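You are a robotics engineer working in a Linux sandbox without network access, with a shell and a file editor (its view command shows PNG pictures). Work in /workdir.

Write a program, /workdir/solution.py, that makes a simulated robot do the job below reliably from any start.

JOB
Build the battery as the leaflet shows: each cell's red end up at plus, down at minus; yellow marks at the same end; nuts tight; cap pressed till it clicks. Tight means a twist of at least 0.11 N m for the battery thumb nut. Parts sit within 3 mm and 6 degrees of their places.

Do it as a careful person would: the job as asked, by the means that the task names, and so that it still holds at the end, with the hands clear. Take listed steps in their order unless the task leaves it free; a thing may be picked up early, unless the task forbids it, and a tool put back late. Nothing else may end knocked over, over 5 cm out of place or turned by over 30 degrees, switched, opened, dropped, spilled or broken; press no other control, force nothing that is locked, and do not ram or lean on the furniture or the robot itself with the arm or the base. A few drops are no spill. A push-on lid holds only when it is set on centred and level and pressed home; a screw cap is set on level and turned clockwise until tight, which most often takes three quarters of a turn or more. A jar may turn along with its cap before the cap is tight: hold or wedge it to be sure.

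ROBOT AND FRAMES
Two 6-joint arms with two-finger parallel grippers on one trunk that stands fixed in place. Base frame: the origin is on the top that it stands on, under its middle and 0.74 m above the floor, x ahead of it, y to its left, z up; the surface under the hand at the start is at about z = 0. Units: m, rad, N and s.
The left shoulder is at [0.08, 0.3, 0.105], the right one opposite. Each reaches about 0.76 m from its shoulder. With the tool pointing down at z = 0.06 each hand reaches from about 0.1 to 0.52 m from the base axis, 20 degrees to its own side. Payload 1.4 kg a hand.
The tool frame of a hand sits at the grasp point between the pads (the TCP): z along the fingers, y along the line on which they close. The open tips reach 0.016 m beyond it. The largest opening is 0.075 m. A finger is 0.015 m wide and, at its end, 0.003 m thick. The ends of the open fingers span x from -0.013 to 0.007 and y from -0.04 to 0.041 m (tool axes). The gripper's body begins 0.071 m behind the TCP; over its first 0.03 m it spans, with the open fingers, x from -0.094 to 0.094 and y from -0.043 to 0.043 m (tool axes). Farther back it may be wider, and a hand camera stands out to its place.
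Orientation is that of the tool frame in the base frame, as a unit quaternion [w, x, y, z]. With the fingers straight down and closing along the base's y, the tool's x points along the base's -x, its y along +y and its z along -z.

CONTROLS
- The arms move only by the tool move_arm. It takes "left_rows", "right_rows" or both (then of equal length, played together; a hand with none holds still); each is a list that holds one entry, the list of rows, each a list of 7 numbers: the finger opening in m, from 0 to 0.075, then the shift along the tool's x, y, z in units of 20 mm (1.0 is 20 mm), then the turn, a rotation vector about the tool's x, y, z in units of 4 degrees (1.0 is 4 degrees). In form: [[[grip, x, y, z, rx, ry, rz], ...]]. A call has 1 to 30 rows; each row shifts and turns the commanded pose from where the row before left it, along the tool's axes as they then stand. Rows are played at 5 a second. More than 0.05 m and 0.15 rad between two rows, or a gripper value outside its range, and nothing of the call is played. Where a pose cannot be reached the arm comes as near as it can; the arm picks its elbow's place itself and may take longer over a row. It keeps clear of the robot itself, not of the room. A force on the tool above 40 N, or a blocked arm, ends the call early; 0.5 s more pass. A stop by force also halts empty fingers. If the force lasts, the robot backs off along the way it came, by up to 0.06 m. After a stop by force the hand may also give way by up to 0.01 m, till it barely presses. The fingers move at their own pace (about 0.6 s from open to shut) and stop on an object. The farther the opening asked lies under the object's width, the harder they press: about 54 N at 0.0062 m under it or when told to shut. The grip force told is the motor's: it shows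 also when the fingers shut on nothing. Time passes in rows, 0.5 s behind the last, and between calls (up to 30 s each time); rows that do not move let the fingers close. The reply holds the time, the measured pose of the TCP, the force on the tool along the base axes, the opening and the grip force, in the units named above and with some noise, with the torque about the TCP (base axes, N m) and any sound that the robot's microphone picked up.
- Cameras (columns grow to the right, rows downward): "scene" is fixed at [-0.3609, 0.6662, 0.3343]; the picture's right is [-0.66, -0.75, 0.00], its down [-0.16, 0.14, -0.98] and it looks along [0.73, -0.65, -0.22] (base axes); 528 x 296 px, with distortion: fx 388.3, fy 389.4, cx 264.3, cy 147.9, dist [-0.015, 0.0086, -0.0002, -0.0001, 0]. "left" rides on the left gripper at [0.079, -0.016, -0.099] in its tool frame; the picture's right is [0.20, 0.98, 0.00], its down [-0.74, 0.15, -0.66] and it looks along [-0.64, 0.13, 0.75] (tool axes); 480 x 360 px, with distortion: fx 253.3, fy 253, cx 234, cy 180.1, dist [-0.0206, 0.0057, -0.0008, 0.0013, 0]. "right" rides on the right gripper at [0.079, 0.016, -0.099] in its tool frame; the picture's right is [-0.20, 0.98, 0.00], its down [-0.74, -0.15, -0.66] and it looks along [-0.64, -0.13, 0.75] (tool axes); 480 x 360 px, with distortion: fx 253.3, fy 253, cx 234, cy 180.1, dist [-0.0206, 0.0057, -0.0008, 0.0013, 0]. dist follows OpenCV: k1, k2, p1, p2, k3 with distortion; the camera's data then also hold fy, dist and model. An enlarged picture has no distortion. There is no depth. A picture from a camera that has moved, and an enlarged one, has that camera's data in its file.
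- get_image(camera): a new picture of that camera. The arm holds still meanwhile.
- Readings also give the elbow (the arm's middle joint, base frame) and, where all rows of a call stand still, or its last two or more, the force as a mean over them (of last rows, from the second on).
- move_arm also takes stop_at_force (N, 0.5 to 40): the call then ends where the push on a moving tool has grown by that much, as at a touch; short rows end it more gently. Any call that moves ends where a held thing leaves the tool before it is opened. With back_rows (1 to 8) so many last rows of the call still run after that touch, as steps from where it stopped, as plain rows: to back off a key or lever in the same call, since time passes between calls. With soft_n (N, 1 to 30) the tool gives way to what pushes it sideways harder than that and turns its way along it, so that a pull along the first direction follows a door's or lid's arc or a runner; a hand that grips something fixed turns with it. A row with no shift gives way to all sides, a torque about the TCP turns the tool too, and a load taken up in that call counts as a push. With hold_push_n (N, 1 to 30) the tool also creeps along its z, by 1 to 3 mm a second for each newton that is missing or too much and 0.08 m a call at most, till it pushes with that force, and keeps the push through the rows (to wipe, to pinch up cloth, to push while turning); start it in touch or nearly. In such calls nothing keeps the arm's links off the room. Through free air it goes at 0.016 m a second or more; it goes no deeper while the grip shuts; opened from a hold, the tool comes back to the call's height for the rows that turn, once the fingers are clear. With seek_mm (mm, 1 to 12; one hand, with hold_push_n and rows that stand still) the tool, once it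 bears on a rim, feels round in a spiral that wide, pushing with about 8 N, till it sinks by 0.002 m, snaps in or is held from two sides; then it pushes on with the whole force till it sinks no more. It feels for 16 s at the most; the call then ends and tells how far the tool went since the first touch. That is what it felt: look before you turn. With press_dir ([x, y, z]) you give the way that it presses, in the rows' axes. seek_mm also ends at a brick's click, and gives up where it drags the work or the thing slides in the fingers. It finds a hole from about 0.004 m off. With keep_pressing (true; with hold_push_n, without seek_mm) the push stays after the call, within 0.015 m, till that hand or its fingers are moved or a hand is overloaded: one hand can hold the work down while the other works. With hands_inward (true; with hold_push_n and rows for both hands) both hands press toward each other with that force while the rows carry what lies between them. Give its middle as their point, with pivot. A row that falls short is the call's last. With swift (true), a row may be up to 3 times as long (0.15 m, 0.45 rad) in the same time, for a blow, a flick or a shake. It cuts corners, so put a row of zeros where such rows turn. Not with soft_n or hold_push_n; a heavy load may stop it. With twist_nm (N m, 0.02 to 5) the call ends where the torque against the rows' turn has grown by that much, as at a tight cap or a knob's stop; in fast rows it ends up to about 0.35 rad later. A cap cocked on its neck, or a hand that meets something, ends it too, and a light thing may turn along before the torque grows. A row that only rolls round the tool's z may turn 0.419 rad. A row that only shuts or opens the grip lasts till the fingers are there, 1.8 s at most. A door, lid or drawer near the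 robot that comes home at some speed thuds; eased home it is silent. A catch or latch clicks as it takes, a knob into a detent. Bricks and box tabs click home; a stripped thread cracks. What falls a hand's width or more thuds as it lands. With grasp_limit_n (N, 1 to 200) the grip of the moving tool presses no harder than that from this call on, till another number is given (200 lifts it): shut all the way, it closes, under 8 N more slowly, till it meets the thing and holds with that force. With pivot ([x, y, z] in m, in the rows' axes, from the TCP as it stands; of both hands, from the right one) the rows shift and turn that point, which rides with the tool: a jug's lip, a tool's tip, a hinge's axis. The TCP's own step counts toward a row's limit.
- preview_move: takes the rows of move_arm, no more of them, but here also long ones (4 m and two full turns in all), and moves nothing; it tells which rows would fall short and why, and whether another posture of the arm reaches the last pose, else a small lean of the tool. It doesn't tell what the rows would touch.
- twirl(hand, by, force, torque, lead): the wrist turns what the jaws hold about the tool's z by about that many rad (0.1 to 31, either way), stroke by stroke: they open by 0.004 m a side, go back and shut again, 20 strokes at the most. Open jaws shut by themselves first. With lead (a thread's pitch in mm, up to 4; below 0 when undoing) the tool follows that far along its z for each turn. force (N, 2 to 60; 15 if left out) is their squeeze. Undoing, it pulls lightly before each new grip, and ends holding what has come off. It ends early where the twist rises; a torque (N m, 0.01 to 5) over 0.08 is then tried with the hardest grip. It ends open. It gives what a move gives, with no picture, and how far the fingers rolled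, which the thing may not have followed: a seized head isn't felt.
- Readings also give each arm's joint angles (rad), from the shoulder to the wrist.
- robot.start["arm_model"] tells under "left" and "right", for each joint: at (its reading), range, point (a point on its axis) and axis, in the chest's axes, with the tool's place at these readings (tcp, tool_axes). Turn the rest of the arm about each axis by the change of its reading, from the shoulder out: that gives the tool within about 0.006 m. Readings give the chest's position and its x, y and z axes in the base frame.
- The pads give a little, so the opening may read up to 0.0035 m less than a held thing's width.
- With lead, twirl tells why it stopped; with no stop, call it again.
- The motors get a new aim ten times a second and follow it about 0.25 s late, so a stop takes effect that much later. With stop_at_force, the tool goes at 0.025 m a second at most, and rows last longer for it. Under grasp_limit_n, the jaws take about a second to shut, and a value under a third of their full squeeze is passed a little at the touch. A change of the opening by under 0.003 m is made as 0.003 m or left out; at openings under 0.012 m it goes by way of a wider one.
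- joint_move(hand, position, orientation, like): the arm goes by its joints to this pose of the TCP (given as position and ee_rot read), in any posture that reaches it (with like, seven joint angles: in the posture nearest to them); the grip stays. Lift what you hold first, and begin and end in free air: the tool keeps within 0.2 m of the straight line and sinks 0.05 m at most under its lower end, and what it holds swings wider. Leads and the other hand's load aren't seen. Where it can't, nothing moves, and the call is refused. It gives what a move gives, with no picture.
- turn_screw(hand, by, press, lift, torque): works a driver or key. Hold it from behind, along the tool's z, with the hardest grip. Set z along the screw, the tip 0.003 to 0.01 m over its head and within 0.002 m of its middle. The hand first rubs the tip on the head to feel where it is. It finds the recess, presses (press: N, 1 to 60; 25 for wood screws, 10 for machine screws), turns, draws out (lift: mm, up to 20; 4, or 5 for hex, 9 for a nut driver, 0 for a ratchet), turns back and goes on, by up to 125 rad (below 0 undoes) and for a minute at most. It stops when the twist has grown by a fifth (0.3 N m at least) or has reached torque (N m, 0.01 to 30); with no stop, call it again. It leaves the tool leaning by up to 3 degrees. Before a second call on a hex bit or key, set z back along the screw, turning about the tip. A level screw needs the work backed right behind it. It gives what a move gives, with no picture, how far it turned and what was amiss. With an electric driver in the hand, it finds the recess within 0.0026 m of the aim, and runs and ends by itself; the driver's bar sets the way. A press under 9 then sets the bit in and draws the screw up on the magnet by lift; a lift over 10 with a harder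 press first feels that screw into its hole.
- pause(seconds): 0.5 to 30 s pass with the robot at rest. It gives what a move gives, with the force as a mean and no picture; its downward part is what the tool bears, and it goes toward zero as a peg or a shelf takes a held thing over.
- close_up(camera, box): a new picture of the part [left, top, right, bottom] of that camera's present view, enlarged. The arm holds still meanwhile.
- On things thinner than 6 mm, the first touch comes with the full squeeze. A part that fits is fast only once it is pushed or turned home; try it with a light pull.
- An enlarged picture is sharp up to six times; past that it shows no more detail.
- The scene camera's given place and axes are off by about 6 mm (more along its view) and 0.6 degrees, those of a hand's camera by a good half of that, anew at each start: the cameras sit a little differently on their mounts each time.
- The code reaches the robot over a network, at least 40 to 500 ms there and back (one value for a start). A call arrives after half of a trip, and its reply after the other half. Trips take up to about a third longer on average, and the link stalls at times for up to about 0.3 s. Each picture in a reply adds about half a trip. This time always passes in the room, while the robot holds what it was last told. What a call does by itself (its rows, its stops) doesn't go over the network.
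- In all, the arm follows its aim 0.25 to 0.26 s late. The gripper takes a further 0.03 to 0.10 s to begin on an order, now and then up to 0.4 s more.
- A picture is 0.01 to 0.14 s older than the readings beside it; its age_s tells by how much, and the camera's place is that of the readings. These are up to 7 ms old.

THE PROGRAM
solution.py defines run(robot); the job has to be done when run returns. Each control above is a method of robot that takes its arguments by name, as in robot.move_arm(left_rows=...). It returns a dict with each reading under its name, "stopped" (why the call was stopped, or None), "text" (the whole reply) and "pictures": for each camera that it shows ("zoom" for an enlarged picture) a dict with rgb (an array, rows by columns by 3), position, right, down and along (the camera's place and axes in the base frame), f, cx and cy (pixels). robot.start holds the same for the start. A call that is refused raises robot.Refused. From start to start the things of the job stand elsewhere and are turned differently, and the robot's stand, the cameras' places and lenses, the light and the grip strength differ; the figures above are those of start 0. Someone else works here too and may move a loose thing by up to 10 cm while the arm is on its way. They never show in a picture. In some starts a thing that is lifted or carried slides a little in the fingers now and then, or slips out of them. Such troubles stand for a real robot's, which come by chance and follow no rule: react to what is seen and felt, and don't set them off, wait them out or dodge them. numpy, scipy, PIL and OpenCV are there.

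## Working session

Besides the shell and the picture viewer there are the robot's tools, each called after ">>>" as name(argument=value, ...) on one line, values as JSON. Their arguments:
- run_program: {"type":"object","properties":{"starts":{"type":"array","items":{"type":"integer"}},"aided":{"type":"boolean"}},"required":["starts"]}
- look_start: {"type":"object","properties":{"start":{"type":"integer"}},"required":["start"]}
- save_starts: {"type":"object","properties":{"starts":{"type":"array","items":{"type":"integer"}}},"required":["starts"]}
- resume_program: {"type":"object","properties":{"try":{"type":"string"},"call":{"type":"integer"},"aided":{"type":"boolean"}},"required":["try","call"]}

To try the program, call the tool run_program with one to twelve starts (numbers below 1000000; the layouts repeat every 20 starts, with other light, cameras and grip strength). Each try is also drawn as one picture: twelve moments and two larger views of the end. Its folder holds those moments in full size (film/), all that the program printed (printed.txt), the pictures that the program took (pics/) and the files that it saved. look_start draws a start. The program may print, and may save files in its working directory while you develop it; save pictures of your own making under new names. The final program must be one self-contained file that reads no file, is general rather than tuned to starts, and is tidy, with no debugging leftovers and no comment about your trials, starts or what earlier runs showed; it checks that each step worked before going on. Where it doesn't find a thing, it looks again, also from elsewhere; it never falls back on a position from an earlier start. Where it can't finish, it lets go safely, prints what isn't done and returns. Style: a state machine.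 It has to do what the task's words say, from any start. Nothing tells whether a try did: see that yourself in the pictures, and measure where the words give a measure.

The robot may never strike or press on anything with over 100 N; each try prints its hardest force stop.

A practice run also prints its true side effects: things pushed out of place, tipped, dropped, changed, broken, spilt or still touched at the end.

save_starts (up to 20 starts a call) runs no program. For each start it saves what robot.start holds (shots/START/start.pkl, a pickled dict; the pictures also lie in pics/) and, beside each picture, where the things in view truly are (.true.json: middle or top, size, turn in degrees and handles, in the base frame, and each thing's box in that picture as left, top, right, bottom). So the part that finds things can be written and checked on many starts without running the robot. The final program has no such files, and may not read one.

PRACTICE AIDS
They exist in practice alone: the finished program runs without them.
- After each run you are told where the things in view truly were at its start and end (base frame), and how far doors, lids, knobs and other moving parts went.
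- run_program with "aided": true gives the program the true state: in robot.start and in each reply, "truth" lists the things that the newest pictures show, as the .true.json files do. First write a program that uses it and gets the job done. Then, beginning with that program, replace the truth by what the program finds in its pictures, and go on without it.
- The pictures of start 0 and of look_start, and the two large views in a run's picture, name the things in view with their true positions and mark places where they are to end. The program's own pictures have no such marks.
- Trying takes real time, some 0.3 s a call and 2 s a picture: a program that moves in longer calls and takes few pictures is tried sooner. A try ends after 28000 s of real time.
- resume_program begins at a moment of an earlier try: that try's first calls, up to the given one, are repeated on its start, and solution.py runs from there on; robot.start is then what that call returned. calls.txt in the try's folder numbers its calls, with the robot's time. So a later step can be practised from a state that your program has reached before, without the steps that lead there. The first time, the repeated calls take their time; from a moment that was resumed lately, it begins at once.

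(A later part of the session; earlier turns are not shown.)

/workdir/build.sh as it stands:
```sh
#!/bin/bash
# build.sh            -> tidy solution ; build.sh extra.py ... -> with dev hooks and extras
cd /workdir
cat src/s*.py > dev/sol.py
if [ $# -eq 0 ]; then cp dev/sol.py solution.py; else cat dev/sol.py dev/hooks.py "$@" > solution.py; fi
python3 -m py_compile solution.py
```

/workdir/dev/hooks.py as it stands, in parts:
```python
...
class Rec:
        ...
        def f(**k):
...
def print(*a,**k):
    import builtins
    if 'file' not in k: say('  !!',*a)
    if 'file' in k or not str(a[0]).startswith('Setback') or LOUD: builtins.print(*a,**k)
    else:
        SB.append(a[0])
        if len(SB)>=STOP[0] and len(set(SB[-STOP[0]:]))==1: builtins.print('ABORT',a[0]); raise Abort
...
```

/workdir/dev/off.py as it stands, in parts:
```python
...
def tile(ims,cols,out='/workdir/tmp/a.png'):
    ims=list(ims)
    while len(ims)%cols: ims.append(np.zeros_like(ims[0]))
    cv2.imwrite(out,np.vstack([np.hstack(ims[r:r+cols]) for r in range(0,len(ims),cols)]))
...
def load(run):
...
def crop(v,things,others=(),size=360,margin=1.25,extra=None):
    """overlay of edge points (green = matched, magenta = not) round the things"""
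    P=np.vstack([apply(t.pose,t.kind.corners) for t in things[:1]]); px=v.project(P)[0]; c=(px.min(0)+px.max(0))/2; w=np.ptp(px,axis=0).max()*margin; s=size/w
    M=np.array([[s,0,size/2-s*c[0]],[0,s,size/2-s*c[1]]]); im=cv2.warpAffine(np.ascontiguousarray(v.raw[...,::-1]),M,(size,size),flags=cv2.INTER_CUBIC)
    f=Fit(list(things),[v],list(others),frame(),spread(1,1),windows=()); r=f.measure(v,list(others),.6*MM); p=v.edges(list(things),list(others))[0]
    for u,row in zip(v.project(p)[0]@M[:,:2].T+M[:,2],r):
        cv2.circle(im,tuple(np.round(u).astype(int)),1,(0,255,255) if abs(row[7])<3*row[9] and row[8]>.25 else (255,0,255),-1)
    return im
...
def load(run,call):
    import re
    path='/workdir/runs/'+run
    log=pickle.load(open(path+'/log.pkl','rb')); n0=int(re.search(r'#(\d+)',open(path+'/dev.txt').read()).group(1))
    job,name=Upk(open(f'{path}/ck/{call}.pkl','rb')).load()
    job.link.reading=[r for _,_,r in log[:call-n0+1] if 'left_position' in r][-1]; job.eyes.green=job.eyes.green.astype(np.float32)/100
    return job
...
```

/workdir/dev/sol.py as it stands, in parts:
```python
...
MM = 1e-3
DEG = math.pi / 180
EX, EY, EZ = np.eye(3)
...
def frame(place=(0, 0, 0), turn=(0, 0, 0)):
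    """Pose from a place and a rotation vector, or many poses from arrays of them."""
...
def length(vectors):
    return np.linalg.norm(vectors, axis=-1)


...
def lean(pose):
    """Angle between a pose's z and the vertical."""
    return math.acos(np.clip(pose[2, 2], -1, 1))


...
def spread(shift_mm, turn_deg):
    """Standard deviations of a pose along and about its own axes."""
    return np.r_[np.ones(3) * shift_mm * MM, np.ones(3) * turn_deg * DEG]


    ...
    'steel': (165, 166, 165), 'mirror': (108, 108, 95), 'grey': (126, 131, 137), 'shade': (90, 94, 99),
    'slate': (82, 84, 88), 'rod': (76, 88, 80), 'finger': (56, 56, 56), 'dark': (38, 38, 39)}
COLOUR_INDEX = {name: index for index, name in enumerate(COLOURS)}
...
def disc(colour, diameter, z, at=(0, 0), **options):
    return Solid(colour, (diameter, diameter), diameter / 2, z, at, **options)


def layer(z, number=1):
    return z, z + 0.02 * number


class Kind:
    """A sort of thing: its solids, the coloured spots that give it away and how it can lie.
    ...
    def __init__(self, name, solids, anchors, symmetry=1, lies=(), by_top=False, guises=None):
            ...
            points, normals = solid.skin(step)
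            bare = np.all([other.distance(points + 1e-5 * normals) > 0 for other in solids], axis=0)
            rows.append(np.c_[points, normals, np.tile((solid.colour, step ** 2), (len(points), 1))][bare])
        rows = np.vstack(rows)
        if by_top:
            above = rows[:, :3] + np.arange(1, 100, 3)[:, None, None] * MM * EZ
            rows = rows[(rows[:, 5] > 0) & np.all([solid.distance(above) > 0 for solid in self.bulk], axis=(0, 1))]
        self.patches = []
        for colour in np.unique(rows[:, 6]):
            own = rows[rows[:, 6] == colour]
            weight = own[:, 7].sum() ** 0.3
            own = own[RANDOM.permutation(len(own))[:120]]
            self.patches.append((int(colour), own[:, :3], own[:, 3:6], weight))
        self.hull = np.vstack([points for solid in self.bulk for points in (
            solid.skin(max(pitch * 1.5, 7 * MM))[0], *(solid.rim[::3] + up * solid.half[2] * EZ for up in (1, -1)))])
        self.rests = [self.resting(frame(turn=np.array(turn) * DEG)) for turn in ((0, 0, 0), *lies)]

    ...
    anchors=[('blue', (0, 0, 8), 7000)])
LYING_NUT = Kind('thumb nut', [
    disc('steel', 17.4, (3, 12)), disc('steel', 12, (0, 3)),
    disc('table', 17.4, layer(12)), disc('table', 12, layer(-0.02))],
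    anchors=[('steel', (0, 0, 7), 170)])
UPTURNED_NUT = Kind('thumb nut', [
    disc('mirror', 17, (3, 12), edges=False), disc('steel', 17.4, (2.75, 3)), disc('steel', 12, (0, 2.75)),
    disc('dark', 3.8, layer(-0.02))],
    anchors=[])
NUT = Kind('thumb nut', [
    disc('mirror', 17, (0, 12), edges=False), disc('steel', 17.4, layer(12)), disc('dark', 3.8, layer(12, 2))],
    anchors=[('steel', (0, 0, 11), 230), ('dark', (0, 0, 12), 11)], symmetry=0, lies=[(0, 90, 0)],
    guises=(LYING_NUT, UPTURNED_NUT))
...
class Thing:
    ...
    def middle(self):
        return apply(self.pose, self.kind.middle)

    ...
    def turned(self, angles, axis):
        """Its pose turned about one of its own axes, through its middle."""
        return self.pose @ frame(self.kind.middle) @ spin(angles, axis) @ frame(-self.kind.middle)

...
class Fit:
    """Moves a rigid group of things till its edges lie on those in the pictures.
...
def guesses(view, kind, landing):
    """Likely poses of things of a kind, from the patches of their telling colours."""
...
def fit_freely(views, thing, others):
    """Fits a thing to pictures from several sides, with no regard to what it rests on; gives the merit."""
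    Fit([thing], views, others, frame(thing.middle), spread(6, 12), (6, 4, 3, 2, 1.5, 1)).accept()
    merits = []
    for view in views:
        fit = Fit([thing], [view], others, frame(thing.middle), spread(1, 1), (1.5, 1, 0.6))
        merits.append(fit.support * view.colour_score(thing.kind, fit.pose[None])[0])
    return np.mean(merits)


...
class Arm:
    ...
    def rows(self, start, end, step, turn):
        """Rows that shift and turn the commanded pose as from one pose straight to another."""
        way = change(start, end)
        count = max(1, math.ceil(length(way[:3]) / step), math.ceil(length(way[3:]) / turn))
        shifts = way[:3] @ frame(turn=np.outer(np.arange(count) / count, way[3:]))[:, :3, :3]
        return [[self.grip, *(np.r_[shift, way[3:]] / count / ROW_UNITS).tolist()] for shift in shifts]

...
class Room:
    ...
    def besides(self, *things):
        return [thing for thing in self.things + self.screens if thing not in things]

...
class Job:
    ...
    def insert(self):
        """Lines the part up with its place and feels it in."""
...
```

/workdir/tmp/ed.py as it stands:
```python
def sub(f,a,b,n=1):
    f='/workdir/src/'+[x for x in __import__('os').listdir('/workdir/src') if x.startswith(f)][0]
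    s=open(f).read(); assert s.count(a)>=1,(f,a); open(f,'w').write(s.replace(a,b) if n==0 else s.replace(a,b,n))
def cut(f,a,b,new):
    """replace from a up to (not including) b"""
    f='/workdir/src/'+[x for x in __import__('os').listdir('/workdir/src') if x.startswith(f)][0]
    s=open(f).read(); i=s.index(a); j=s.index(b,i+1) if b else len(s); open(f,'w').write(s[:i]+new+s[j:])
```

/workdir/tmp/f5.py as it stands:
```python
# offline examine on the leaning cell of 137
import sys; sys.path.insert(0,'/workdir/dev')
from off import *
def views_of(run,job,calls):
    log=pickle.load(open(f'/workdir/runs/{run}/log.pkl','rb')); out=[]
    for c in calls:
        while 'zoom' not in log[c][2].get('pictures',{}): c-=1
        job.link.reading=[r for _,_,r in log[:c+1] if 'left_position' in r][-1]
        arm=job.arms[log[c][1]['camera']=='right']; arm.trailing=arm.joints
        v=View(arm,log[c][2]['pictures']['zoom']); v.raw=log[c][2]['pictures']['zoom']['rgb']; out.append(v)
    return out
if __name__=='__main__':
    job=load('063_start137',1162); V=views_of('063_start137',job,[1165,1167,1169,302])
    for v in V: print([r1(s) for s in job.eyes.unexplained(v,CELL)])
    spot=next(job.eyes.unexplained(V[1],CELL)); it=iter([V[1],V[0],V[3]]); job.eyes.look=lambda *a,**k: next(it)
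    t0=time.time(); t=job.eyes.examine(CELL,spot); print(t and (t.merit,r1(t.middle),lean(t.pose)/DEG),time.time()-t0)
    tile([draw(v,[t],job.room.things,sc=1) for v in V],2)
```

View /workdir/tmp/b.png

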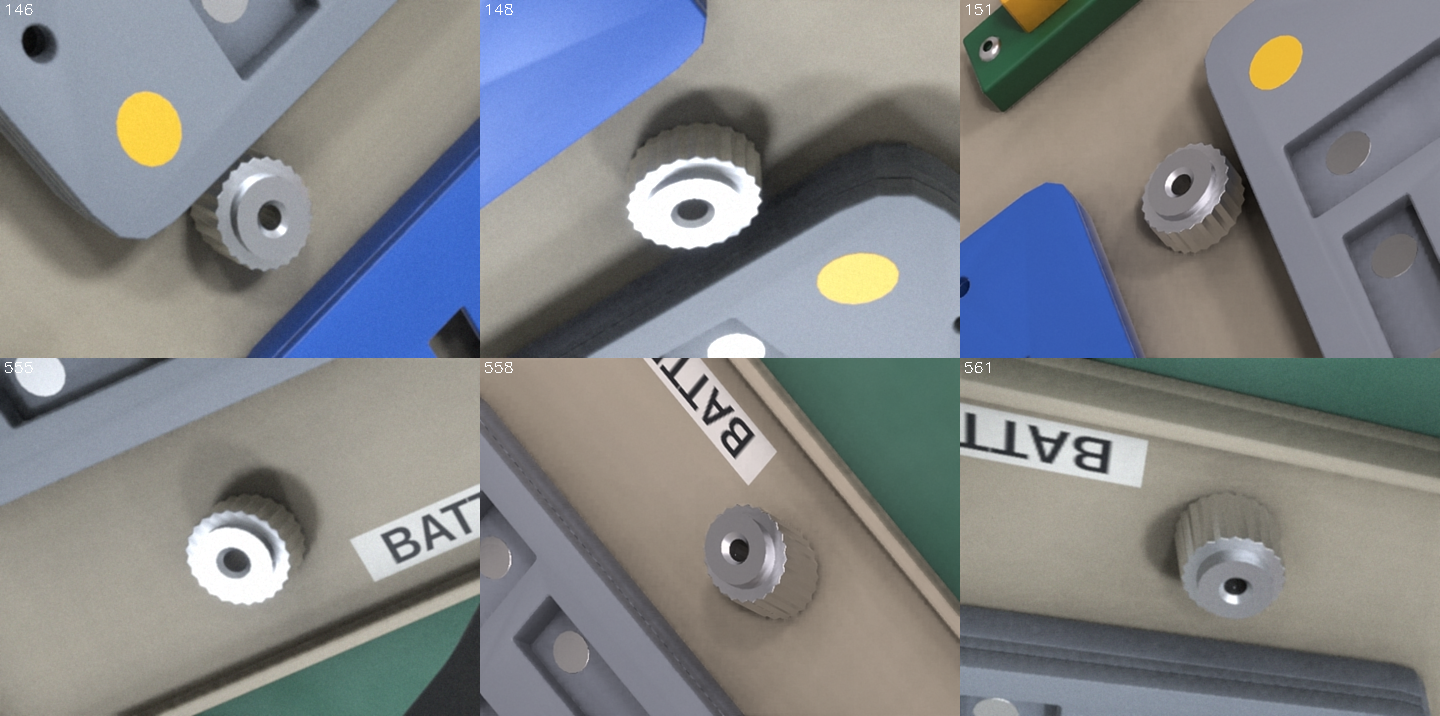

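View /workdir/runs/066_start11/film.png

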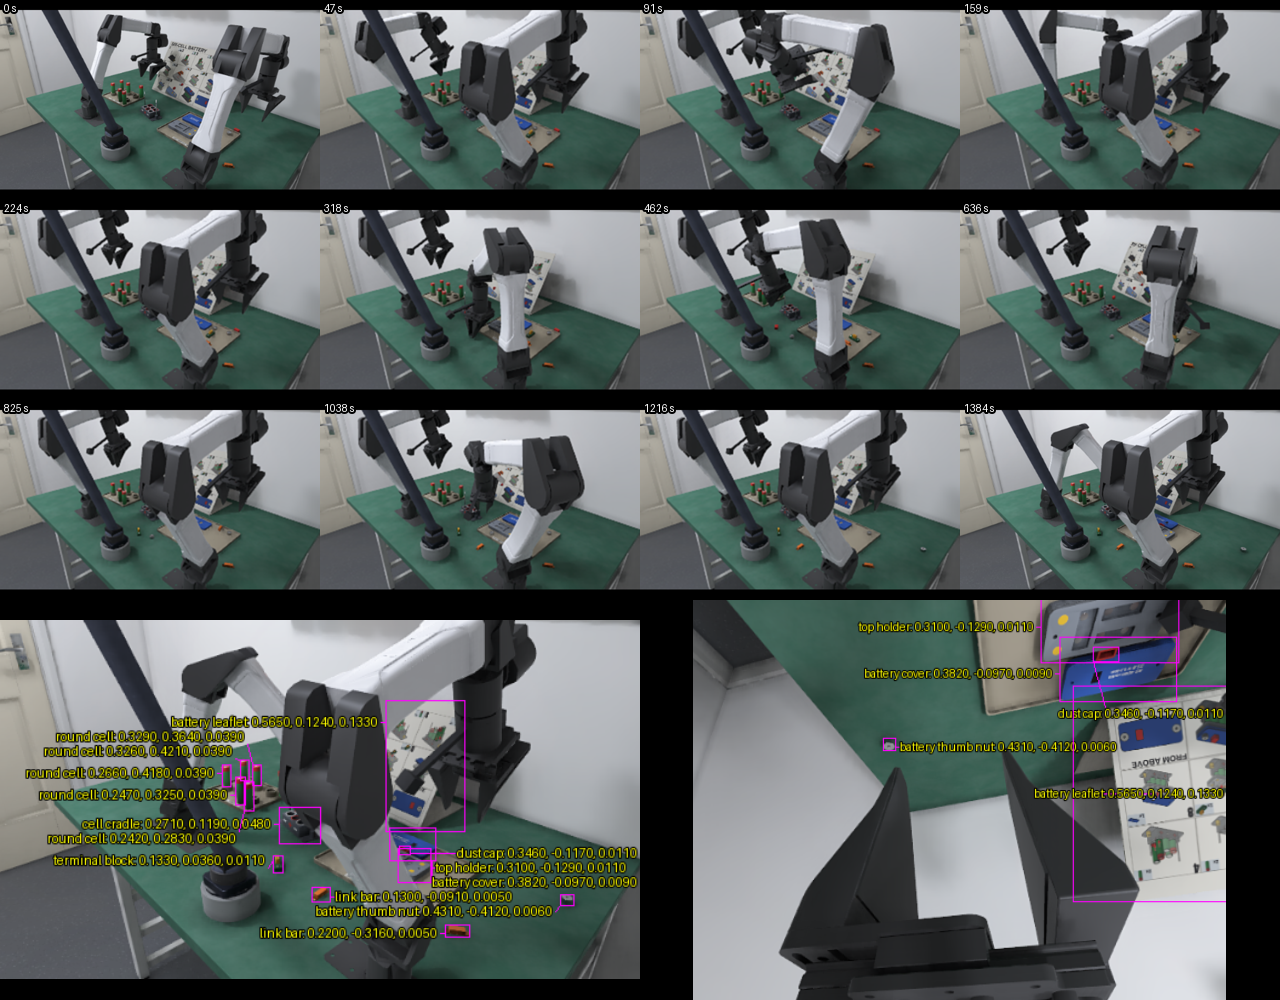

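```bash
cd /workdir && cat src/s4_arm.py
```

```text
# ---------------------------------------------------------------------------------------------
# The arms: kinematics, calibration and plain moves

JOINTS = [0, 1, 3, 4, 5, 6]
LINK_MASSES = np.array([1.47, 0.98, 0.47, 0.4, 0.7])
RAISED = np.array([-0.5, 1.8, 1.5, math.pi / 2, 0])
ROW_UNITS = np.r_[[0.02] * 3, [4 * DEG] * 3]
STIFFNESS = 1100
JOINT_STIFFNESS = np.array([80, 80, 80, 10, 10, 10])
SPIRAL_PITCH = 0.8 * MM

# What the calibration estimates for each arm, and how far each value is expected from zero.
OFFSETS, FLEX, PLAY, BASE, MOUNT = slice(0, 6), slice(6, 12), slice(12, 18), slice(18, 24), slice(24, 30)
ERROR_SPREAD = np.r_[np.array([2, 1, 1, 3.5, 2, 2]) * DEG, np.array([0.001, 0.15, 0.3, 0.4, 0.7, 0.001]) * DEG,
                     np.array([0.12, 0.03, 0.05, 0.05, 0.05, 0.05]) * DEG, spread((10, 8, 6), 1), spread(4, 0.4)]
PLAY_WIDTH = 0.15 * DEG


class Arm:
    """One arm.  Its poses are true ones: the readings with the calibrated errors taken out."""

    def __init__(self, link, side):
        self.link, self.side = link, side
        start = link.reading
        model, chest = start['arm_model'][side], np.array(start['chest position'])
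        self.rest = np.array(model['at'])[JOINTS]
        self.limits = np.array(model['range'])[JOINTS]
        self.points = np.array(model['point'])[JOINTS] + chest
        self.axes = unit(np.array(model['axis'])[JOINTS])
        self.tool = frame_of_axes(*model['tool_axes'], np.array(model['tcp']) + chest)
        tool, self.upright_points, axes = (a[0] for a in self.chain([0, 0, 0, 0, math.pi / 2, 0]))
        self.signs = np.sign([axes[0, 2], axes[4, 0], axes[5, 2]])
        self.wrist = np.r_[self.upright_points[5, :2], self.upright_points[4, 2]] - tool[:3, 3]
        self.wrist_length = self.upright_points[4, 2] - self.upright_points[3, 2]
        self.foot = self.points[0] * (1, 1, 0)
        picture = start['pictures'][side]
        self.lens = picture['f'], np.array([picture['cx'], picture['cy']]), np.array(picture['rgb'].shape[1::-1])
        camera = frame_of_axes(picture['right'], picture['down'], picture['along'], picture['position'])
        self.mount = inverse(self.read_pose) @ camera
        self.errors = np.zeros(len(ERROR_SPREAD))
        self.tint = np.zeros(3, np.float32)
        self.grip = FULL_GAP
        self.trailing = self.joints
        self.home = np.r_[self.joints[0], RAISED]
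        self.held = self.hold = self.first_hold = self.width = None
        self.barred = []

    @property
    def read_pose(self):
        w, x, y, z = self.link.reading[self.side + '_ee_rot']
        return frame(self.link.reading[self.side + '_position'], Rotation.from_quat([x, y, z, w]).as_rotvec())

    @property
    def joints(self):
        return np.array(self.link.reading[self.side + '_joint angles'])[JOINTS]

    @property
    def gap(self):
        return self.link.reading[self.side + '_finger_gap']

    @property
    def twist(self):
        """The torque against a clockwise turn, with the joints' friction in it."""
        return self.link.reading[self.side + '_torque'][2]

    @property
    def slack(self):
        """Where each joint stands in its play, from -1 to 1."""
        return (self.joints - self.trailing) / PLAY_WIDTH

    @property
    def pose(self):
        return self.error(self.joints, self.slack) @ self.read_pose

    @property
    def camera(self):
        """The camera's pose in the tool frame."""
        return nudged(self.mount, self.errors[MOUNT])

    @property
    def holds_askew(self):
        """Whether the fingers close at a slant to the faces of what they hold."""
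        x, y, z = np.abs(self.hold[1, :3])
        return max(max(x, y) if self.held.kind.symmetry else math.hypot(x, y), z) < math.cos(6 * DEG)

    def note_reading(self):
        self.trailing = np.clip(self.trailing, self.joints - PLAY_WIDTH, self.joints + PLAY_WIDTH)
        if self.held:
            self.held.pose = self.pose @ self.hold

    def chain(self, joints):
        """Tool poses, joint points and joint axes for rows of joint angles."""
        joints = np.atleast_2d(joints)
        turns = frame(turn=(joints - self.rest)[..., None] * self.axes)
        turns[..., :3, 3] = self.points - (turns[..., :3, :3] @ self.points[..., None])[..., 0]
        pose = np.tile(np.eye(4), (len(joints), 1, 1))
        points, axes = [], []
        for k in range(6):
            points.append(apply(pose, self.points[k]))
            axes.append(pose[:, :3, :3] @ self.axes[k])
            pose = pose @ turns[:, k]
        return pose @ self.tool, np.stack(points, 1), np.stack(axes, 1)

    def nominal_joints(self, poses):
        """Joint angles for read poses, and the angle left to the nearest limit (below 0: no reach)."""
        upright = self.upright_points
        wrist = apply(poses, self.wrist) - self.foot
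        swing = np.arctan2(wrist[:, 1], wrist[:, 0])
        turn = (spin(-swing) @ poses)[:, :3, :3]
        pitch = np.arctan2(turn[:, 0, 2], turn[:, 2, 2]) % (2 * math.pi)
        side = -np.arcsin(np.clip(turn[:, 1, 2], -1, 1))
        roll = np.arctan2(turn[:, 1, 0], turn[:, 1, 1])
        out = length(wrist[:, :2]) - self.wrist_length * np.sin(pitch) - (upright[1, 0] - upright[0, 0])
        up = wrist[:, 2] - self.wrist_length * np.cos(pitch) - upright[1, 2]
        upper, fore = length(upright[2] - upright[1]), upright[3] - upright[2]
        cosine = (out ** 2 + up ** 2 - upper ** 2 - fore @ fore) / (2 * upper * length(fore))
        bend = np.arccos(np.clip(cosine, -1, 1))
        shoulder = np.arctan2(out, up) - np.arctan2(length(fore) * np.sin(bend), upper + length(fore) * cosine)
        elbow = bend - math.atan2(fore[0], fore[2])
        joints = np.c_[self.signs[0] * swing, shoulder, elbow, pitch - shoulder - elbow,
                       math.pi / 2 + self.signs[1] * side, self.signs[2] * roll]
        room = np.minimum(joints - self.limits[:, 0], self.limits[:, 1] - joints).min(1)
        return joints, np.minimum(room, bend - 0.3)

    def error(self, joints, slack=0.0, errors=None):
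        """What carries the read tool pose to the true one: joint offsets, sag, play and the stand's lean."""
        errors = self.errors if errors is None else errors
        tool, points, axes = self.chain(joints)
        centres = np.stack([points[:, 1:3].mean(1), points[:, 2:4].mean(1), points[:, 3:5].mean(1),
                            points[:, 5], apply(tool, (-0.044, 0, -0.09))], 1)
        weights = -9.8 * LINK_MASSES * (np.arange(1, 6) >= np.arange(6)[:, None])
        levers = np.cross(centres[:, None] - points[:, :, None], EZ)
        load = np.einsum('njlk,njk,jl->nj', levers, axes, weights)
        true = self.chain(joints + errors[OFFSETS] + errors[FLEX] * load + errors[PLAY] * slack)[0]
        result = nudged(frame(self.foot), errors[BASE]) @ frame(-self.foot) @ true @ inverse(tool)
        return result if np.ndim(joints) == 2 else result[0]

    def solve(self, poses):
        """Joint angles, room to the limits and the poses to command, for true poses."""
        poses = commands = np.reshape(poses, (-1, 4, 4))
        for _ in range(2):
            commands = inverse(self.error(self.nominal_joints(commands)[0])) @ poses
        return *self.nominal_joints(commands), commands

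    def pushing(self, joints, push):
        """The poses to command so that the soft joints stay at their angles and the tool pushes straight down."""
        tool, points, axes = self.chain(joints)
        levers = np.cross(axes, tool[:, None, :3, 3] - points)[..., 2]
        return self.chain(joints - np.reshape(push, (-1, 1)) * levers / JOINT_STIFFNESS)[0]

    def spheres(self, joints):
        """True tool poses, and spheres along the upper arm, forearm and wrist."""
        tool, points, _ = self.chain(joints)
        error = self.error(np.atleast_2d(joints))
        centres = [points[:, a] + t * (points[:, a + 1] - points[:, a])
                   for a, stations in ((1, (0, 0.25, 0.5, 0.75, 1)), (2, (0.25, 0.5, 0.75, 1)), (3, (1,)))
                   for t in stations]
        centres = np.stack(centres + [points[:, 5], apply(tool, self.wrist)], 1)
        return error @ tool, centres, np.array([0.05] * 5 + [0.045] * 4 + [0.05, 0.04, 0.04])

    def rows(self, start, end, step, turn):
        """Rows that shift and turn the commanded pose as from one pose straight to another."""
        way = change(start, end)
        count = max(1, math.ceil(length(way[:3]) / step), math.ceil(length(way[3:]) / turn))
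        shifts = way[:3] @ frame(turn=np.outer(np.arange(count) / count, way[3:]))[:, :3, :3]
        return [[self.grip, *(np.r_[shift, way[3:]] / count / ROW_UNITS).tolist()] for shift in shifts]

    def still(self, count=1):
        return [[self.grip] + [0.0] * 6] * count

    def rows_through(self, poses):
        return [row for start, end in zip(poses, poses[1:]) for row in self.rows(start, end, 0.04, 0.149)]

    def shift_push(self, joints, start, end):
        """Changes the downward push of a tool that bears on something at these joint angles."""
        pushes = np.linspace(start, end, 1 + math.ceil(abs(end - start) / 8))
        self.move(self.rows_through(self.pushing(np.tile(joints, (len(pushes), 1)), pushes)))

    def play(self, rows, **options):
        """Plays rows; gives the reason if they were stopped.  Poses that the robot shuns are barred."""
        goal = self.pose
        for row in rows:
            goal = nudged(goal, row[1:] * ROW_UNITS)
        for first in range(0, len(rows), 30):
            batch = {self.side + '_rows': [rows[first:first + 30]]}
            reply = self.link.call('move_arm', **batch, **options)
            if reply['stopped']:
                return reply['stopped']
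            if 'out of reach' in reply['text'] and np.any(np.abs(change(self.pose, goal)) > spread(12, 8)):
                self.barred += [self.pose, goal]
                return 'kept from its goal'
        return None

    def move(self, rows):
        stopped = self.play(rows)
        if stopped:
            raise Setback(f'the {self.side} arm was {stopped}')

    def follow(self, path):
        """Moves along straight lines in joint space."""
        rows, last = [], self.read_pose
        for start, end in zip(path, path[1:]):
            count = 1 + int(np.abs(end - start).max() / 0.02)
            poses = self.chain(np.linspace(start, end, count + 1)[1:])[0]
            for pose, after in zip(poses, [*poses[1:], None]):
                if after is None or np.any(length(change(last, after).reshape(2, 3)) > (0.04, 0.145)):
                    rows += self.rows(last, pose, 0.045, 0.148)
                    last = pose
            rows += self.still()
        self.move(rows)

    def glide(self, pose, step=0.01):
        """Moves the command in a straight line by what the tool lacks of a pose."""
        if self.solve(pose)[1][0] < 0:
            raise Setback(f'the {self.side} arm cannot reach far enough')
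        self.move(self.rows(self.pose, pose, step, 0.08))

    def settle(self, pose, tolerance=1 * MM, tries=3):
        """Brings the tool to a pose in free air, as closely as friction allows."""
        for _ in range(tries):
            self.glide(pose)
            if length(self.pose[:3, 3] - pose[:3, 3]) < tolerance:
                return

    def steer(self, pose, stride=2 * MM, way=-EZ):
        """Goes on to a pose in free air by short steps; joints that keep moving take corrections best."""
        for _ in range(3 + int((pose - self.pose)[:3, 3] @ way / stride)):
            left = (pose - self.pose)[:3, 3] @ way
            if left < 0.7 * MM:
                return
            self.glide(shifted(pose, -max(left - stride, 0) * way))

    def feel_round(self, reach):
        """Slides a part that bears on a rim round in a widening spiral; gives whether it has found its hole."""
        start, offset = self.pose, np.zeros(3)
        for radius in np.arange(1.5 * MM, reach, SPIRAL_PITCH):
            turns = np.linspace(0, 1, 21)[1:]
            ring = (radius + SPIRAL_PITCH * turns)[:, None] * spin(2 * math.pi * turns)[:, :3, 0]
            for arc in np.split(ring, 2):
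                self.move(self.rows_through(shifted(start, np.r_[[offset], arc])))
                offset, moved = arc[-1], self.pose[:3, 3] - start[:3, 3]
                if moved[2] < -0.9 * MM:
                    self.glide(shifted(self.pose, (moved - offset) * (1, 1, 0)))
                    return True
        self.glide(shifted(self.pose, -offset))
        return False

    def sink(self, depth, force, beyond=0.0, reach=0.0):
        """Sinks by a depth and a little beyond, or till it presses with a force; gives the depth left.

        Where it is held up early, it feels round as far as the reach.
        """
        goal, spare, searches = self.pose[2, 3] - depth, force / STIFFNESS, 3 if reach else 0
        while depth + beyond > 0.5 * MM:
            if spare > 0.8 * MM:
                stride = min(depth + beyond + 0.3 * MM, spare, 0.008)
                self.glide(shifted(self.pose, -stride * EZ), 2.5 * MM)
                spare -= stride
            elif searches and depth > 1.1 * MM:
                searches = searches - 1 if self.feel_round(reach) else 0
            else:
                break
            spare += depth - (self.pose[2, 3] - goal)
            depth = self.pose[2, 3] - goal
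        return depth

    def rise(self, height):
        """Goes straight up by a height, or as far as the arm can."""
        heights = np.linspace(0, height, 12)
        room = self.solve(shifted(self.pose, np.outer(heights, EZ)))[1]
        reached = heights[np.argmin(np.r_[room[1:] > min(room[0], 0) - 2 * DEG, False])]
        self.play(self.rows(self.pose, shifted(self.pose, reached * EZ), 6 * MM, 1))

    def ease(self):
        """Takes back a downward push."""
        for _ in range(4):
            push = self.link.reading[self.side + '_contact_force'][2]
            if push < 3:
                return
            self.move(self.rows(self.pose, shifted(self.pose, (push - 1.5) / STIFFNESS * EZ), 0.01, 1) + self.still(2))

    def set_grip(self, gap, **options):
        self.grip = float(np.clip(gap, 0, FULL_GAP))
        return self.play(self.still(2), **options)


class Link:
    """The robot, with its latest readings."""

    def __init__(self, robot):
        self.robot, self.reading = robot, robot.start
        self.clicks = 0
        self.arms = [Arm(self, 'left'), Arm(self, 'right')]

    def call(self, control, **arguments):
        try:
            reply = getattr(self.robot, control)(**arguments)
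        except self.robot.Refused as refusal:
            raise Setback(f'{control} was refused: {refusal}')
        self.clicks += any(sound in str(reply.get('heard')) for sound in ('click', 'snap'))
        if 'left_position' in reply:
            self.reading = reply
            for arm in self.arms:
                arm.note_reading()
        return reply


class Calibration:
    """Kalman filter over both arms' errors and the cradle's place, fed by sightings of the cradle."""

    def __init__(self, arms):
        self.arms = arms
        self.state = np.zeros(2 * len(ERROR_SPREAD) + 3)
        self.covariance = np.diag(np.r_[ERROR_SPREAD, ERROR_SPREAD, 1, 1, 1] ** 2)

    @staticmethod
    def cradle_pose(state):
        return frame((state[-3], state[-2], 0), (0, 0, state[-1]))

    def forget_place(self, pose):
        """The cradle may have moved; the pose is where it seems to be now."""
        self.state[-3:] = *pose[:2, 3], heading(pose)
        self.covariance[-3:] = self.covariance[:, -3:] = 0
        self.covariance[-3:, -3:] = np.diag([0.1, 0.1, 0.3]) ** 2

    def update(self, view, fit):
        """Takes in one fit of the cradle, unless it disagrees with what is known."""
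        arm = view.arm
        own = self.arms.index(arm) * len(ERROR_SPREAD) + np.arange(len(ERROR_SPREAD))

        def predict(state):
            errors = state[own]
            camera = arm.error(view.joints, view.slack, errors) @ view.read_pose @ nudged(arm.mount, errors[MOUNT])
            expected = view.pose @ inverse(camera) @ self.cradle_pose(state)
            return change(fit.pivot, expected @ inverse(fit.pose) @ fit.pivot)

        state, slopes = self.state, np.zeros((6, len(self.state)))
        for _ in range(3):
            miss = predict(state)
            for index in (*own, -3, -2, -1):
                slopes[:, index] = (predict(state + 1e-5 * (np.arange(len(state)) == index % len(state))) - miss) / 1e-5
            jitter = slopes[:, own[MOUNT]] * spread(0.3, 0.1)
            scatter = slopes @ self.covariance @ slopes.T + 2 * fit.covariance + jitter @ jitter.T
            gain = self.covariance @ slopes.T @ np.linalg.inv(scatter)
            surprise = slopes @ (state - self.state) - miss
            state = self.state + gain @ surprise
        if surprise @ np.linalg.solve(scatter, surprise) > 40:
            return False
        self.state, self.covariance = state, self.covariance - gain @ scatter @ gain.T
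        for arm, errors in zip(self.arms, state[:-3].reshape(2, -1)):
            arm.errors = errors
        return True
```

```bash
cd /workdir && cat > tmp/f9.py <<'E'
import sys; sys.path.insert(0,'/workdir/tmp')
from f5 import *
import os,re
def exams(run,name):
    L=open(f'/workdir/runs/{run}/dev.txt').read().split('\n'); log=pickle.load(open(f'/workdir/runs/{run}/log.pkl','rb'))
    for a,b in zip(L,L[1:]):
        m=re.match(r'\s+#(\d+) examined (\[.*?\]) (.*)',a); t=re.match(r'\s+truth (\[.*?\]) tilt (\d+)',b)
        if m and t and (name in m[3] or 'None' in m[3]) and length(np.array(eval(m[2]))-eval(t[1]))<40:
            c=int(m[1]); calls=[k for k in range(c,c-14,-1) if log[k][0]=='close_up'][:3][::-1]
            T=[x for x in log[c][2].get('truth',[]) if name in x['name'] and length(np.array(x['centre'])*1000-eval(t[1]))<3]
            if T: yield calls,np.array(eval(m[2]))*MM,int(t[2])
def setup(run,calls,kind):
    ck=max(int(f[:-4]) for f in os.listdir(f'/workdir/runs/{run}/ck') if int(f[:-4])<=calls[0]); job=load(run,ck); V=views_of(run,job,calls)
    job.room.things=[t for t in job.room.things if t.kind is not kind]; return job,V
if __name__=='__main__':
  ims=[]
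  for run in ['066_start2','066_start3','066_start7','066_start11']:
    for calls,spot,tilt in exams(run,'nut'):
        job,V=setup(run,calls,NUT); others=job.room.besides()
        likely=[g for v in V for g in guesses(v,NUT,job.room.landing)]; likely+=[(s,Thing(NUT,p).turned(math.pi,EY)) for s,p in likely]
        T=[Thing(NUT,p) for s,p in likely if s>.5]; T=[t for t in T if length(t.middle-spot)<.033]
        for t in T: t.merit=fit_freely(V,t,others)
        best=[max([t for t in T if round(lean(t.pose)/90/DEG)==k],key=lambda t:t.merit,default=None) for k in range(3)]
        print(run,calls,tilt,[t and (round(float(t.merit),2),round(t.middle[2]/MM,1),round(lean(t.pose)/DEG)) for t in best])
        if tilt>170 and best[0] and best[2]: ims+=[crop(v,[t],others,200) for t in (best[0],best[2]) for v in V]
  tile(ims,6)
E
python3 tmp/f9.py
```

```text
066_start2 [141, 143, 145] 180 [(0.69, np.float64(9.3), 4), (0.19, np.float64(11.4), 101), (0.7, np.float64(11.2), 178)]
066_start2 [533, 535, 537] 90 [(0.15, np.float64(8.8), 39), (0.79, np.float64(11.5), 90), (0.19, np.float64(10.4), 144)]
066_start2 [568, 570, 572] 0 [(0.57, np.float64(5.8), 1), (0.26, np.float64(9.8), 73), (0.38, np.float64(8.5), 178)]
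066_start2 [669, 671, 674] 180 [(0.35, np.float64(15.0), 3), (0.21, np.float64(22.7), 113), (0.39, np.float64(19.5), 168)]
066_start2 [683, 685, 687] 180 [(0.47, np.float64(17.4), 1), (0.19, np.float64(20.6), 116), (0.49, np.float64(19.7), 178)]
066_start3 [139, 141, 143] 31 [(0.73, np.float64(12.3), 31), (0.37, np.float64(14.1), 113), (0.48, np.float64(13.2), 160)]
066_start3 [391, 394, 396] 0 [(0.6, np.float64(5.9), 1), (0.29, np.float64(8.8), 75), (0.44, np.float64(8.4), 178)]
066_start3 [481, 483, 485] 0 [(0.65, np.float64(6.8), 0), (0.3, np.float64(11.0), 110), (0.46, np.float64(9.7), 179)]
066_start7 [163, 165, 166] 0 [(0.53, np.float64(9.8), 0), (0.34, np.float64(15.1), 72), (0.45, np.float64(12.6), 179)]
066_start7 [429, 431, 433] 0 [(0.6, np.float64(7.5), 1), (0.24, np.float64(12.6), 67), (0.39, np.float64(9.0), 166)]
066_start7 [455, 457, 459] 90 [(0.25, np.float64(8.3), 29), (0.47, np.float64(13.5), 92), (0.28, np.float64(9.8), 136)]
066_start7 [478, 481, 483] 90 [(0.23, np.float64(10.7), 11), (0.25, np.float64(14.0), 99), (0.25, np.float64(11.4), 152)]
066_start7 [485, 487, 489] 90 [(0.25, np.float64(12.5), 41), (0.45, np.float64(14.3), 92), (0.28, np.float64(14.6), 138)]
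066_start7 [505, 507, 509] 90 [(0.27, np.float64(7.1), 7), (0.29, np.float64(12.2), 90), (0.27, np.float64(11.4), 157)]
066_start7 [510, 512, 514] 90 [(0.25, np.float64(12.0), 23), (0.35, np.float64(13.8), 87), (0.3, np.float64(13.5), 138)]
066_start7 [607, 609, 611] 90 [(0.27, np.float64(12.1), 24), (0.44, np.float64(14.6), 95), (0.32, np.float64(13.9), 142)]
066_start7 [630, 632, 634] 0 [(0.63, np.float64(3.9), 2), (0.27, np.float64(8.3), 74), (0.46, np.float64(6.2), 177)]
066_start7 [675, 677, 679] 90 [(0.25, np.float64(11.2), 21), (0.37, np.float64(15.4), 92), (0.31, np.float64(16.2), 157)]
066_start7 [826, 829, 831] 90 [(0.2, np.float64(10.5), 28), (0.72, np.float64(11.7), 93), (0.25, np.float64(11.3), 149)]
066_start7 [864, 866, 868] 0 [(0.59, np.float64(5.8), 1), (0.3, np.float64(9.0), 70), (0.45, np.float64(8.6), 179)]
066_start11 [146, 148, 151] 180 [(0.76, np.float64(9.0), 3), (0.21, np.float64(13.3), 88), (0.8, np.float64(10.5), 177)]
066_start11 [555, 558, 561] 180 [(0.53, np.float64(7.1), 13), (0.27, np.float64(9.5), 134), (0.7, np.float64(8.3), 180)]
066_start11 [588, 590, 592] 90 [(0.16, np.float64(8.7), 31), (0.82, np.float64(12.0), 94), (0.15, np.float64(11.1), 147)]
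066_start11 [618, 620, 622] 0 [(0.73, np.float64(8.6), 2), (0.33, np.float64(12.0), 118), (0.51, np.float64(11.6), 178)]
066_start11 [727, 729, 732] 0 [(0.6, np.float64(5.3), 3), (0.29, np.float64(1.4), 74), (0.45, np.float64(7.5), 177)]
```

View /workdir/tmp/a.png

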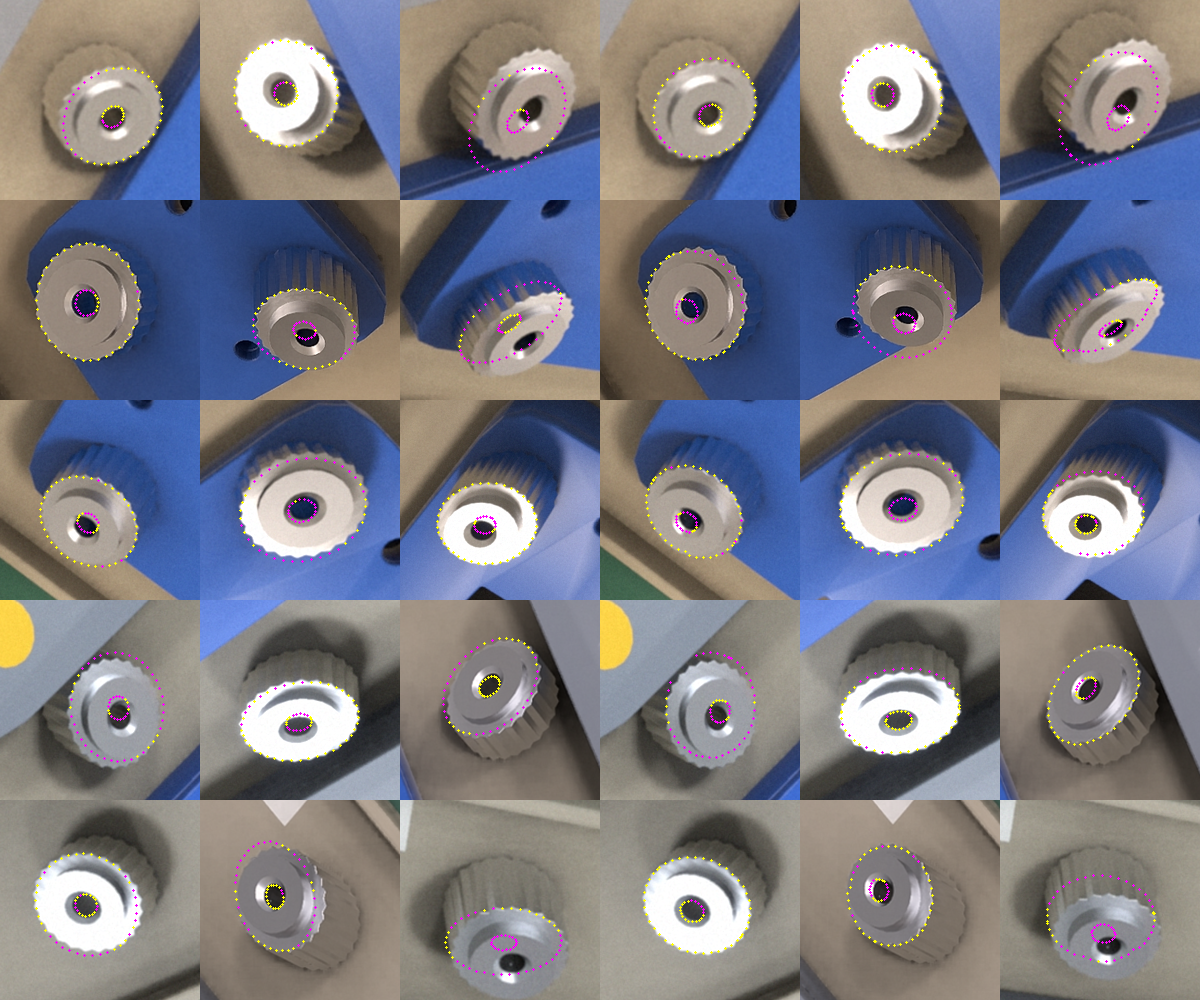

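```bash
cd /workdir && cat > tmp/e5.py <<'E'
from ed import *
cut('s2',"LYING_NUT = Kind(","NUT = Kind('thumb nut', [\n    disc('mirror', 17, (0, 12)",'''LYING_NUT = Kind('thumb nut', [
    disc('steel', 17.4, (3, 12)), disc('steel', 12, (0, 3)),
    disc('any', 17.4, layer(12), edges=False), disc('any', 12, layer(-0.02), edges=False)],
    anchors=[('steel', (0, 0, 7), 170)])
UPTURNED_NUT = Kind('thumb nut', [
    disc('mirror', 17, (2.2, 12), edges=False), disc('steel', 17.4, (1.95, 2.2)), disc('steel', 10, (0, 2), edges=False),
    disc('dark', 3.5, layer(-0.02))],
    anchors=[])
''')
sub('s2',"'dark': (38, 38, 39)}","'dark': (38, 38, 39),\n    'any': (90, 110, 95)}")
sub('s2',"        for colour in np.unique(rows[:, 6]):","        for colour in np.setdiff1d(rows[:, 6], COLOUR_INDEX['any']):")
sub('s3',"fit = Fit([thing], [view], others, frame(thing.middle), spread(1, 1), (1.5, 1, 0.6))","fit = Fit([thing], [view], others, frame(thing.middle), spread(1.5, 1), (3, 2, 1.2, 0.8, 0.6))")
E
cd tmp && python3 e5.py && cd .. && ./build.sh dev/drop.py && sed -i 's/round(t.middle\[2\]\/MM,1)/round(float(t.middle[2]\/MM),1)/; s/if tilt>170 and best\[0\] and best\[2\]: ims+=.*/if tilt==90 and best[1]: ims+=[crop(v,[best[1]],others,200) for v in V]/' tmp/f9.py && python3 tmp/f9.py
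```

```text
066_start2 [141, 143, 145] 180 [(0.71, 9.3, 4), (0.45, 12.1, 93), (0.84, 10.6, 178)]
066_start2 [533, 535, 537] 90 [(0.17, 7.8, 22), (0.76, 11.6, 86), (0.19, 10.5, 146)]
066_start2 [568, 570, 572] 0 [(0.55, 5.9, 1), (0.37, 9.9, 95), (0.42, 7.7, 179)]
066_start2 [669, 671, 674] 180 [(0.4, 17.5, 5), (0.5, 18.9, 92), (0.43, 19.1, 169)]
066_start2 [683, 685, 687] 180 [(0.49, 17.4, 1), (0.45, 20.1, 89), (0.54, 19.0, 179)]
066_start3 [139, 141, 143] 31 [(0.71, 12.3, 30), (0.39, 14.1, 75), (0.54, 12.9, 158)]
066_start3 [391, 394, 396] 0 [(0.59, 5.9, 1), (0.39, 10.4, 73), (0.48, 7.4, 178)]
066_start3 [481, 483, 485] 0 [(0.63, 6.8, 0), (0.45, 11.0, 99), (0.52, 8.6, 179)]
066_start7 [163, 165, 166] 0 [(0.51, 9.8, 1), (0.7, 15.1, 46), (0.5, 11.8, 179)]
066_start7 [429, 431, 433] 0 [(0.6, 7.5, 1), (0.66, 9.3, 46), (0.55, 9.1, 177)]
066_start7 [455, 457, 459] 90 [(0.26, 8.1, 28), (0.77, 13.2, 90), (0.26, 9.6, 139)]
066_start7 [478, 481, 483] 90 [(0.26, 11.3, 32), (0.5, 13.1, 80), (0.27, 13.4, 142)]
066_start7 [485, 487, 489] 90 [(0.29, 12.5, 41), (0.69, 13.4, 90), (0.3, 14.1, 139)]
066_start7 [505, 507, 509] 90 [(0.27, 7.1, 7), (0.51, 13.0, 82), (0.29, 9.0, 172)]
066_start7 [510, 512, 514] 90 [(0.25, 11.7, 24), (0.63, 14.4, 86), (0.26, 13.6, 155)]
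066_start7 [607, 609, 611] 90 [(0.27, 12.1, 24), (0.75, 13.6, 87), (0.28, 13.8, 142)]
066_start7 [630, 632, 634] 0 [(0.6, 3.9, 2), (0.43, 8.7, 88), (0.53, 5.5, 178)]
066_start7 [675, 677, 679] 90 [(0.25, 7.1, 25), (0.67, 15.3, 91), (0.27, 14.7, 143)]
066_start7 [826, 829, 831] 90 [(0.2, 10.7, 26), (0.69, 12.3, 88), (0.24, 10.6, 149)]
066_start7 [864, 866, 868] 0 [(0.57, 5.8, 0), (0.41, 11.2, 63), (0.5, 7.6, 179)]
066_start11 [146, 148, 151] 180 [(0.77, 8.9, 2), (0.45, 14.5, 88), (0.86, 10.1, 179)]
066_start11 [555, 558, 561] 180 [(0.6, 7.1, 13), (0.5, 11.7, 88), (0.88, 7.6, 180)]
066_start11 [588, 590, 592] 90 [(0.15, 8.6, 31), (0.87, 12.4, 90), (0.17, 10.4, 148)]
066_start11 [618, 620, 622] 0 [(0.71, 8.6, 2), (0.52, 12.0, 56), (0.56, 10.5, 177)]
066_start11 [727, 729, 732] 0 [(0.59, 5.3, 3), (0.49, 8.7, 104), (0.46, 6.5, 178)]
```

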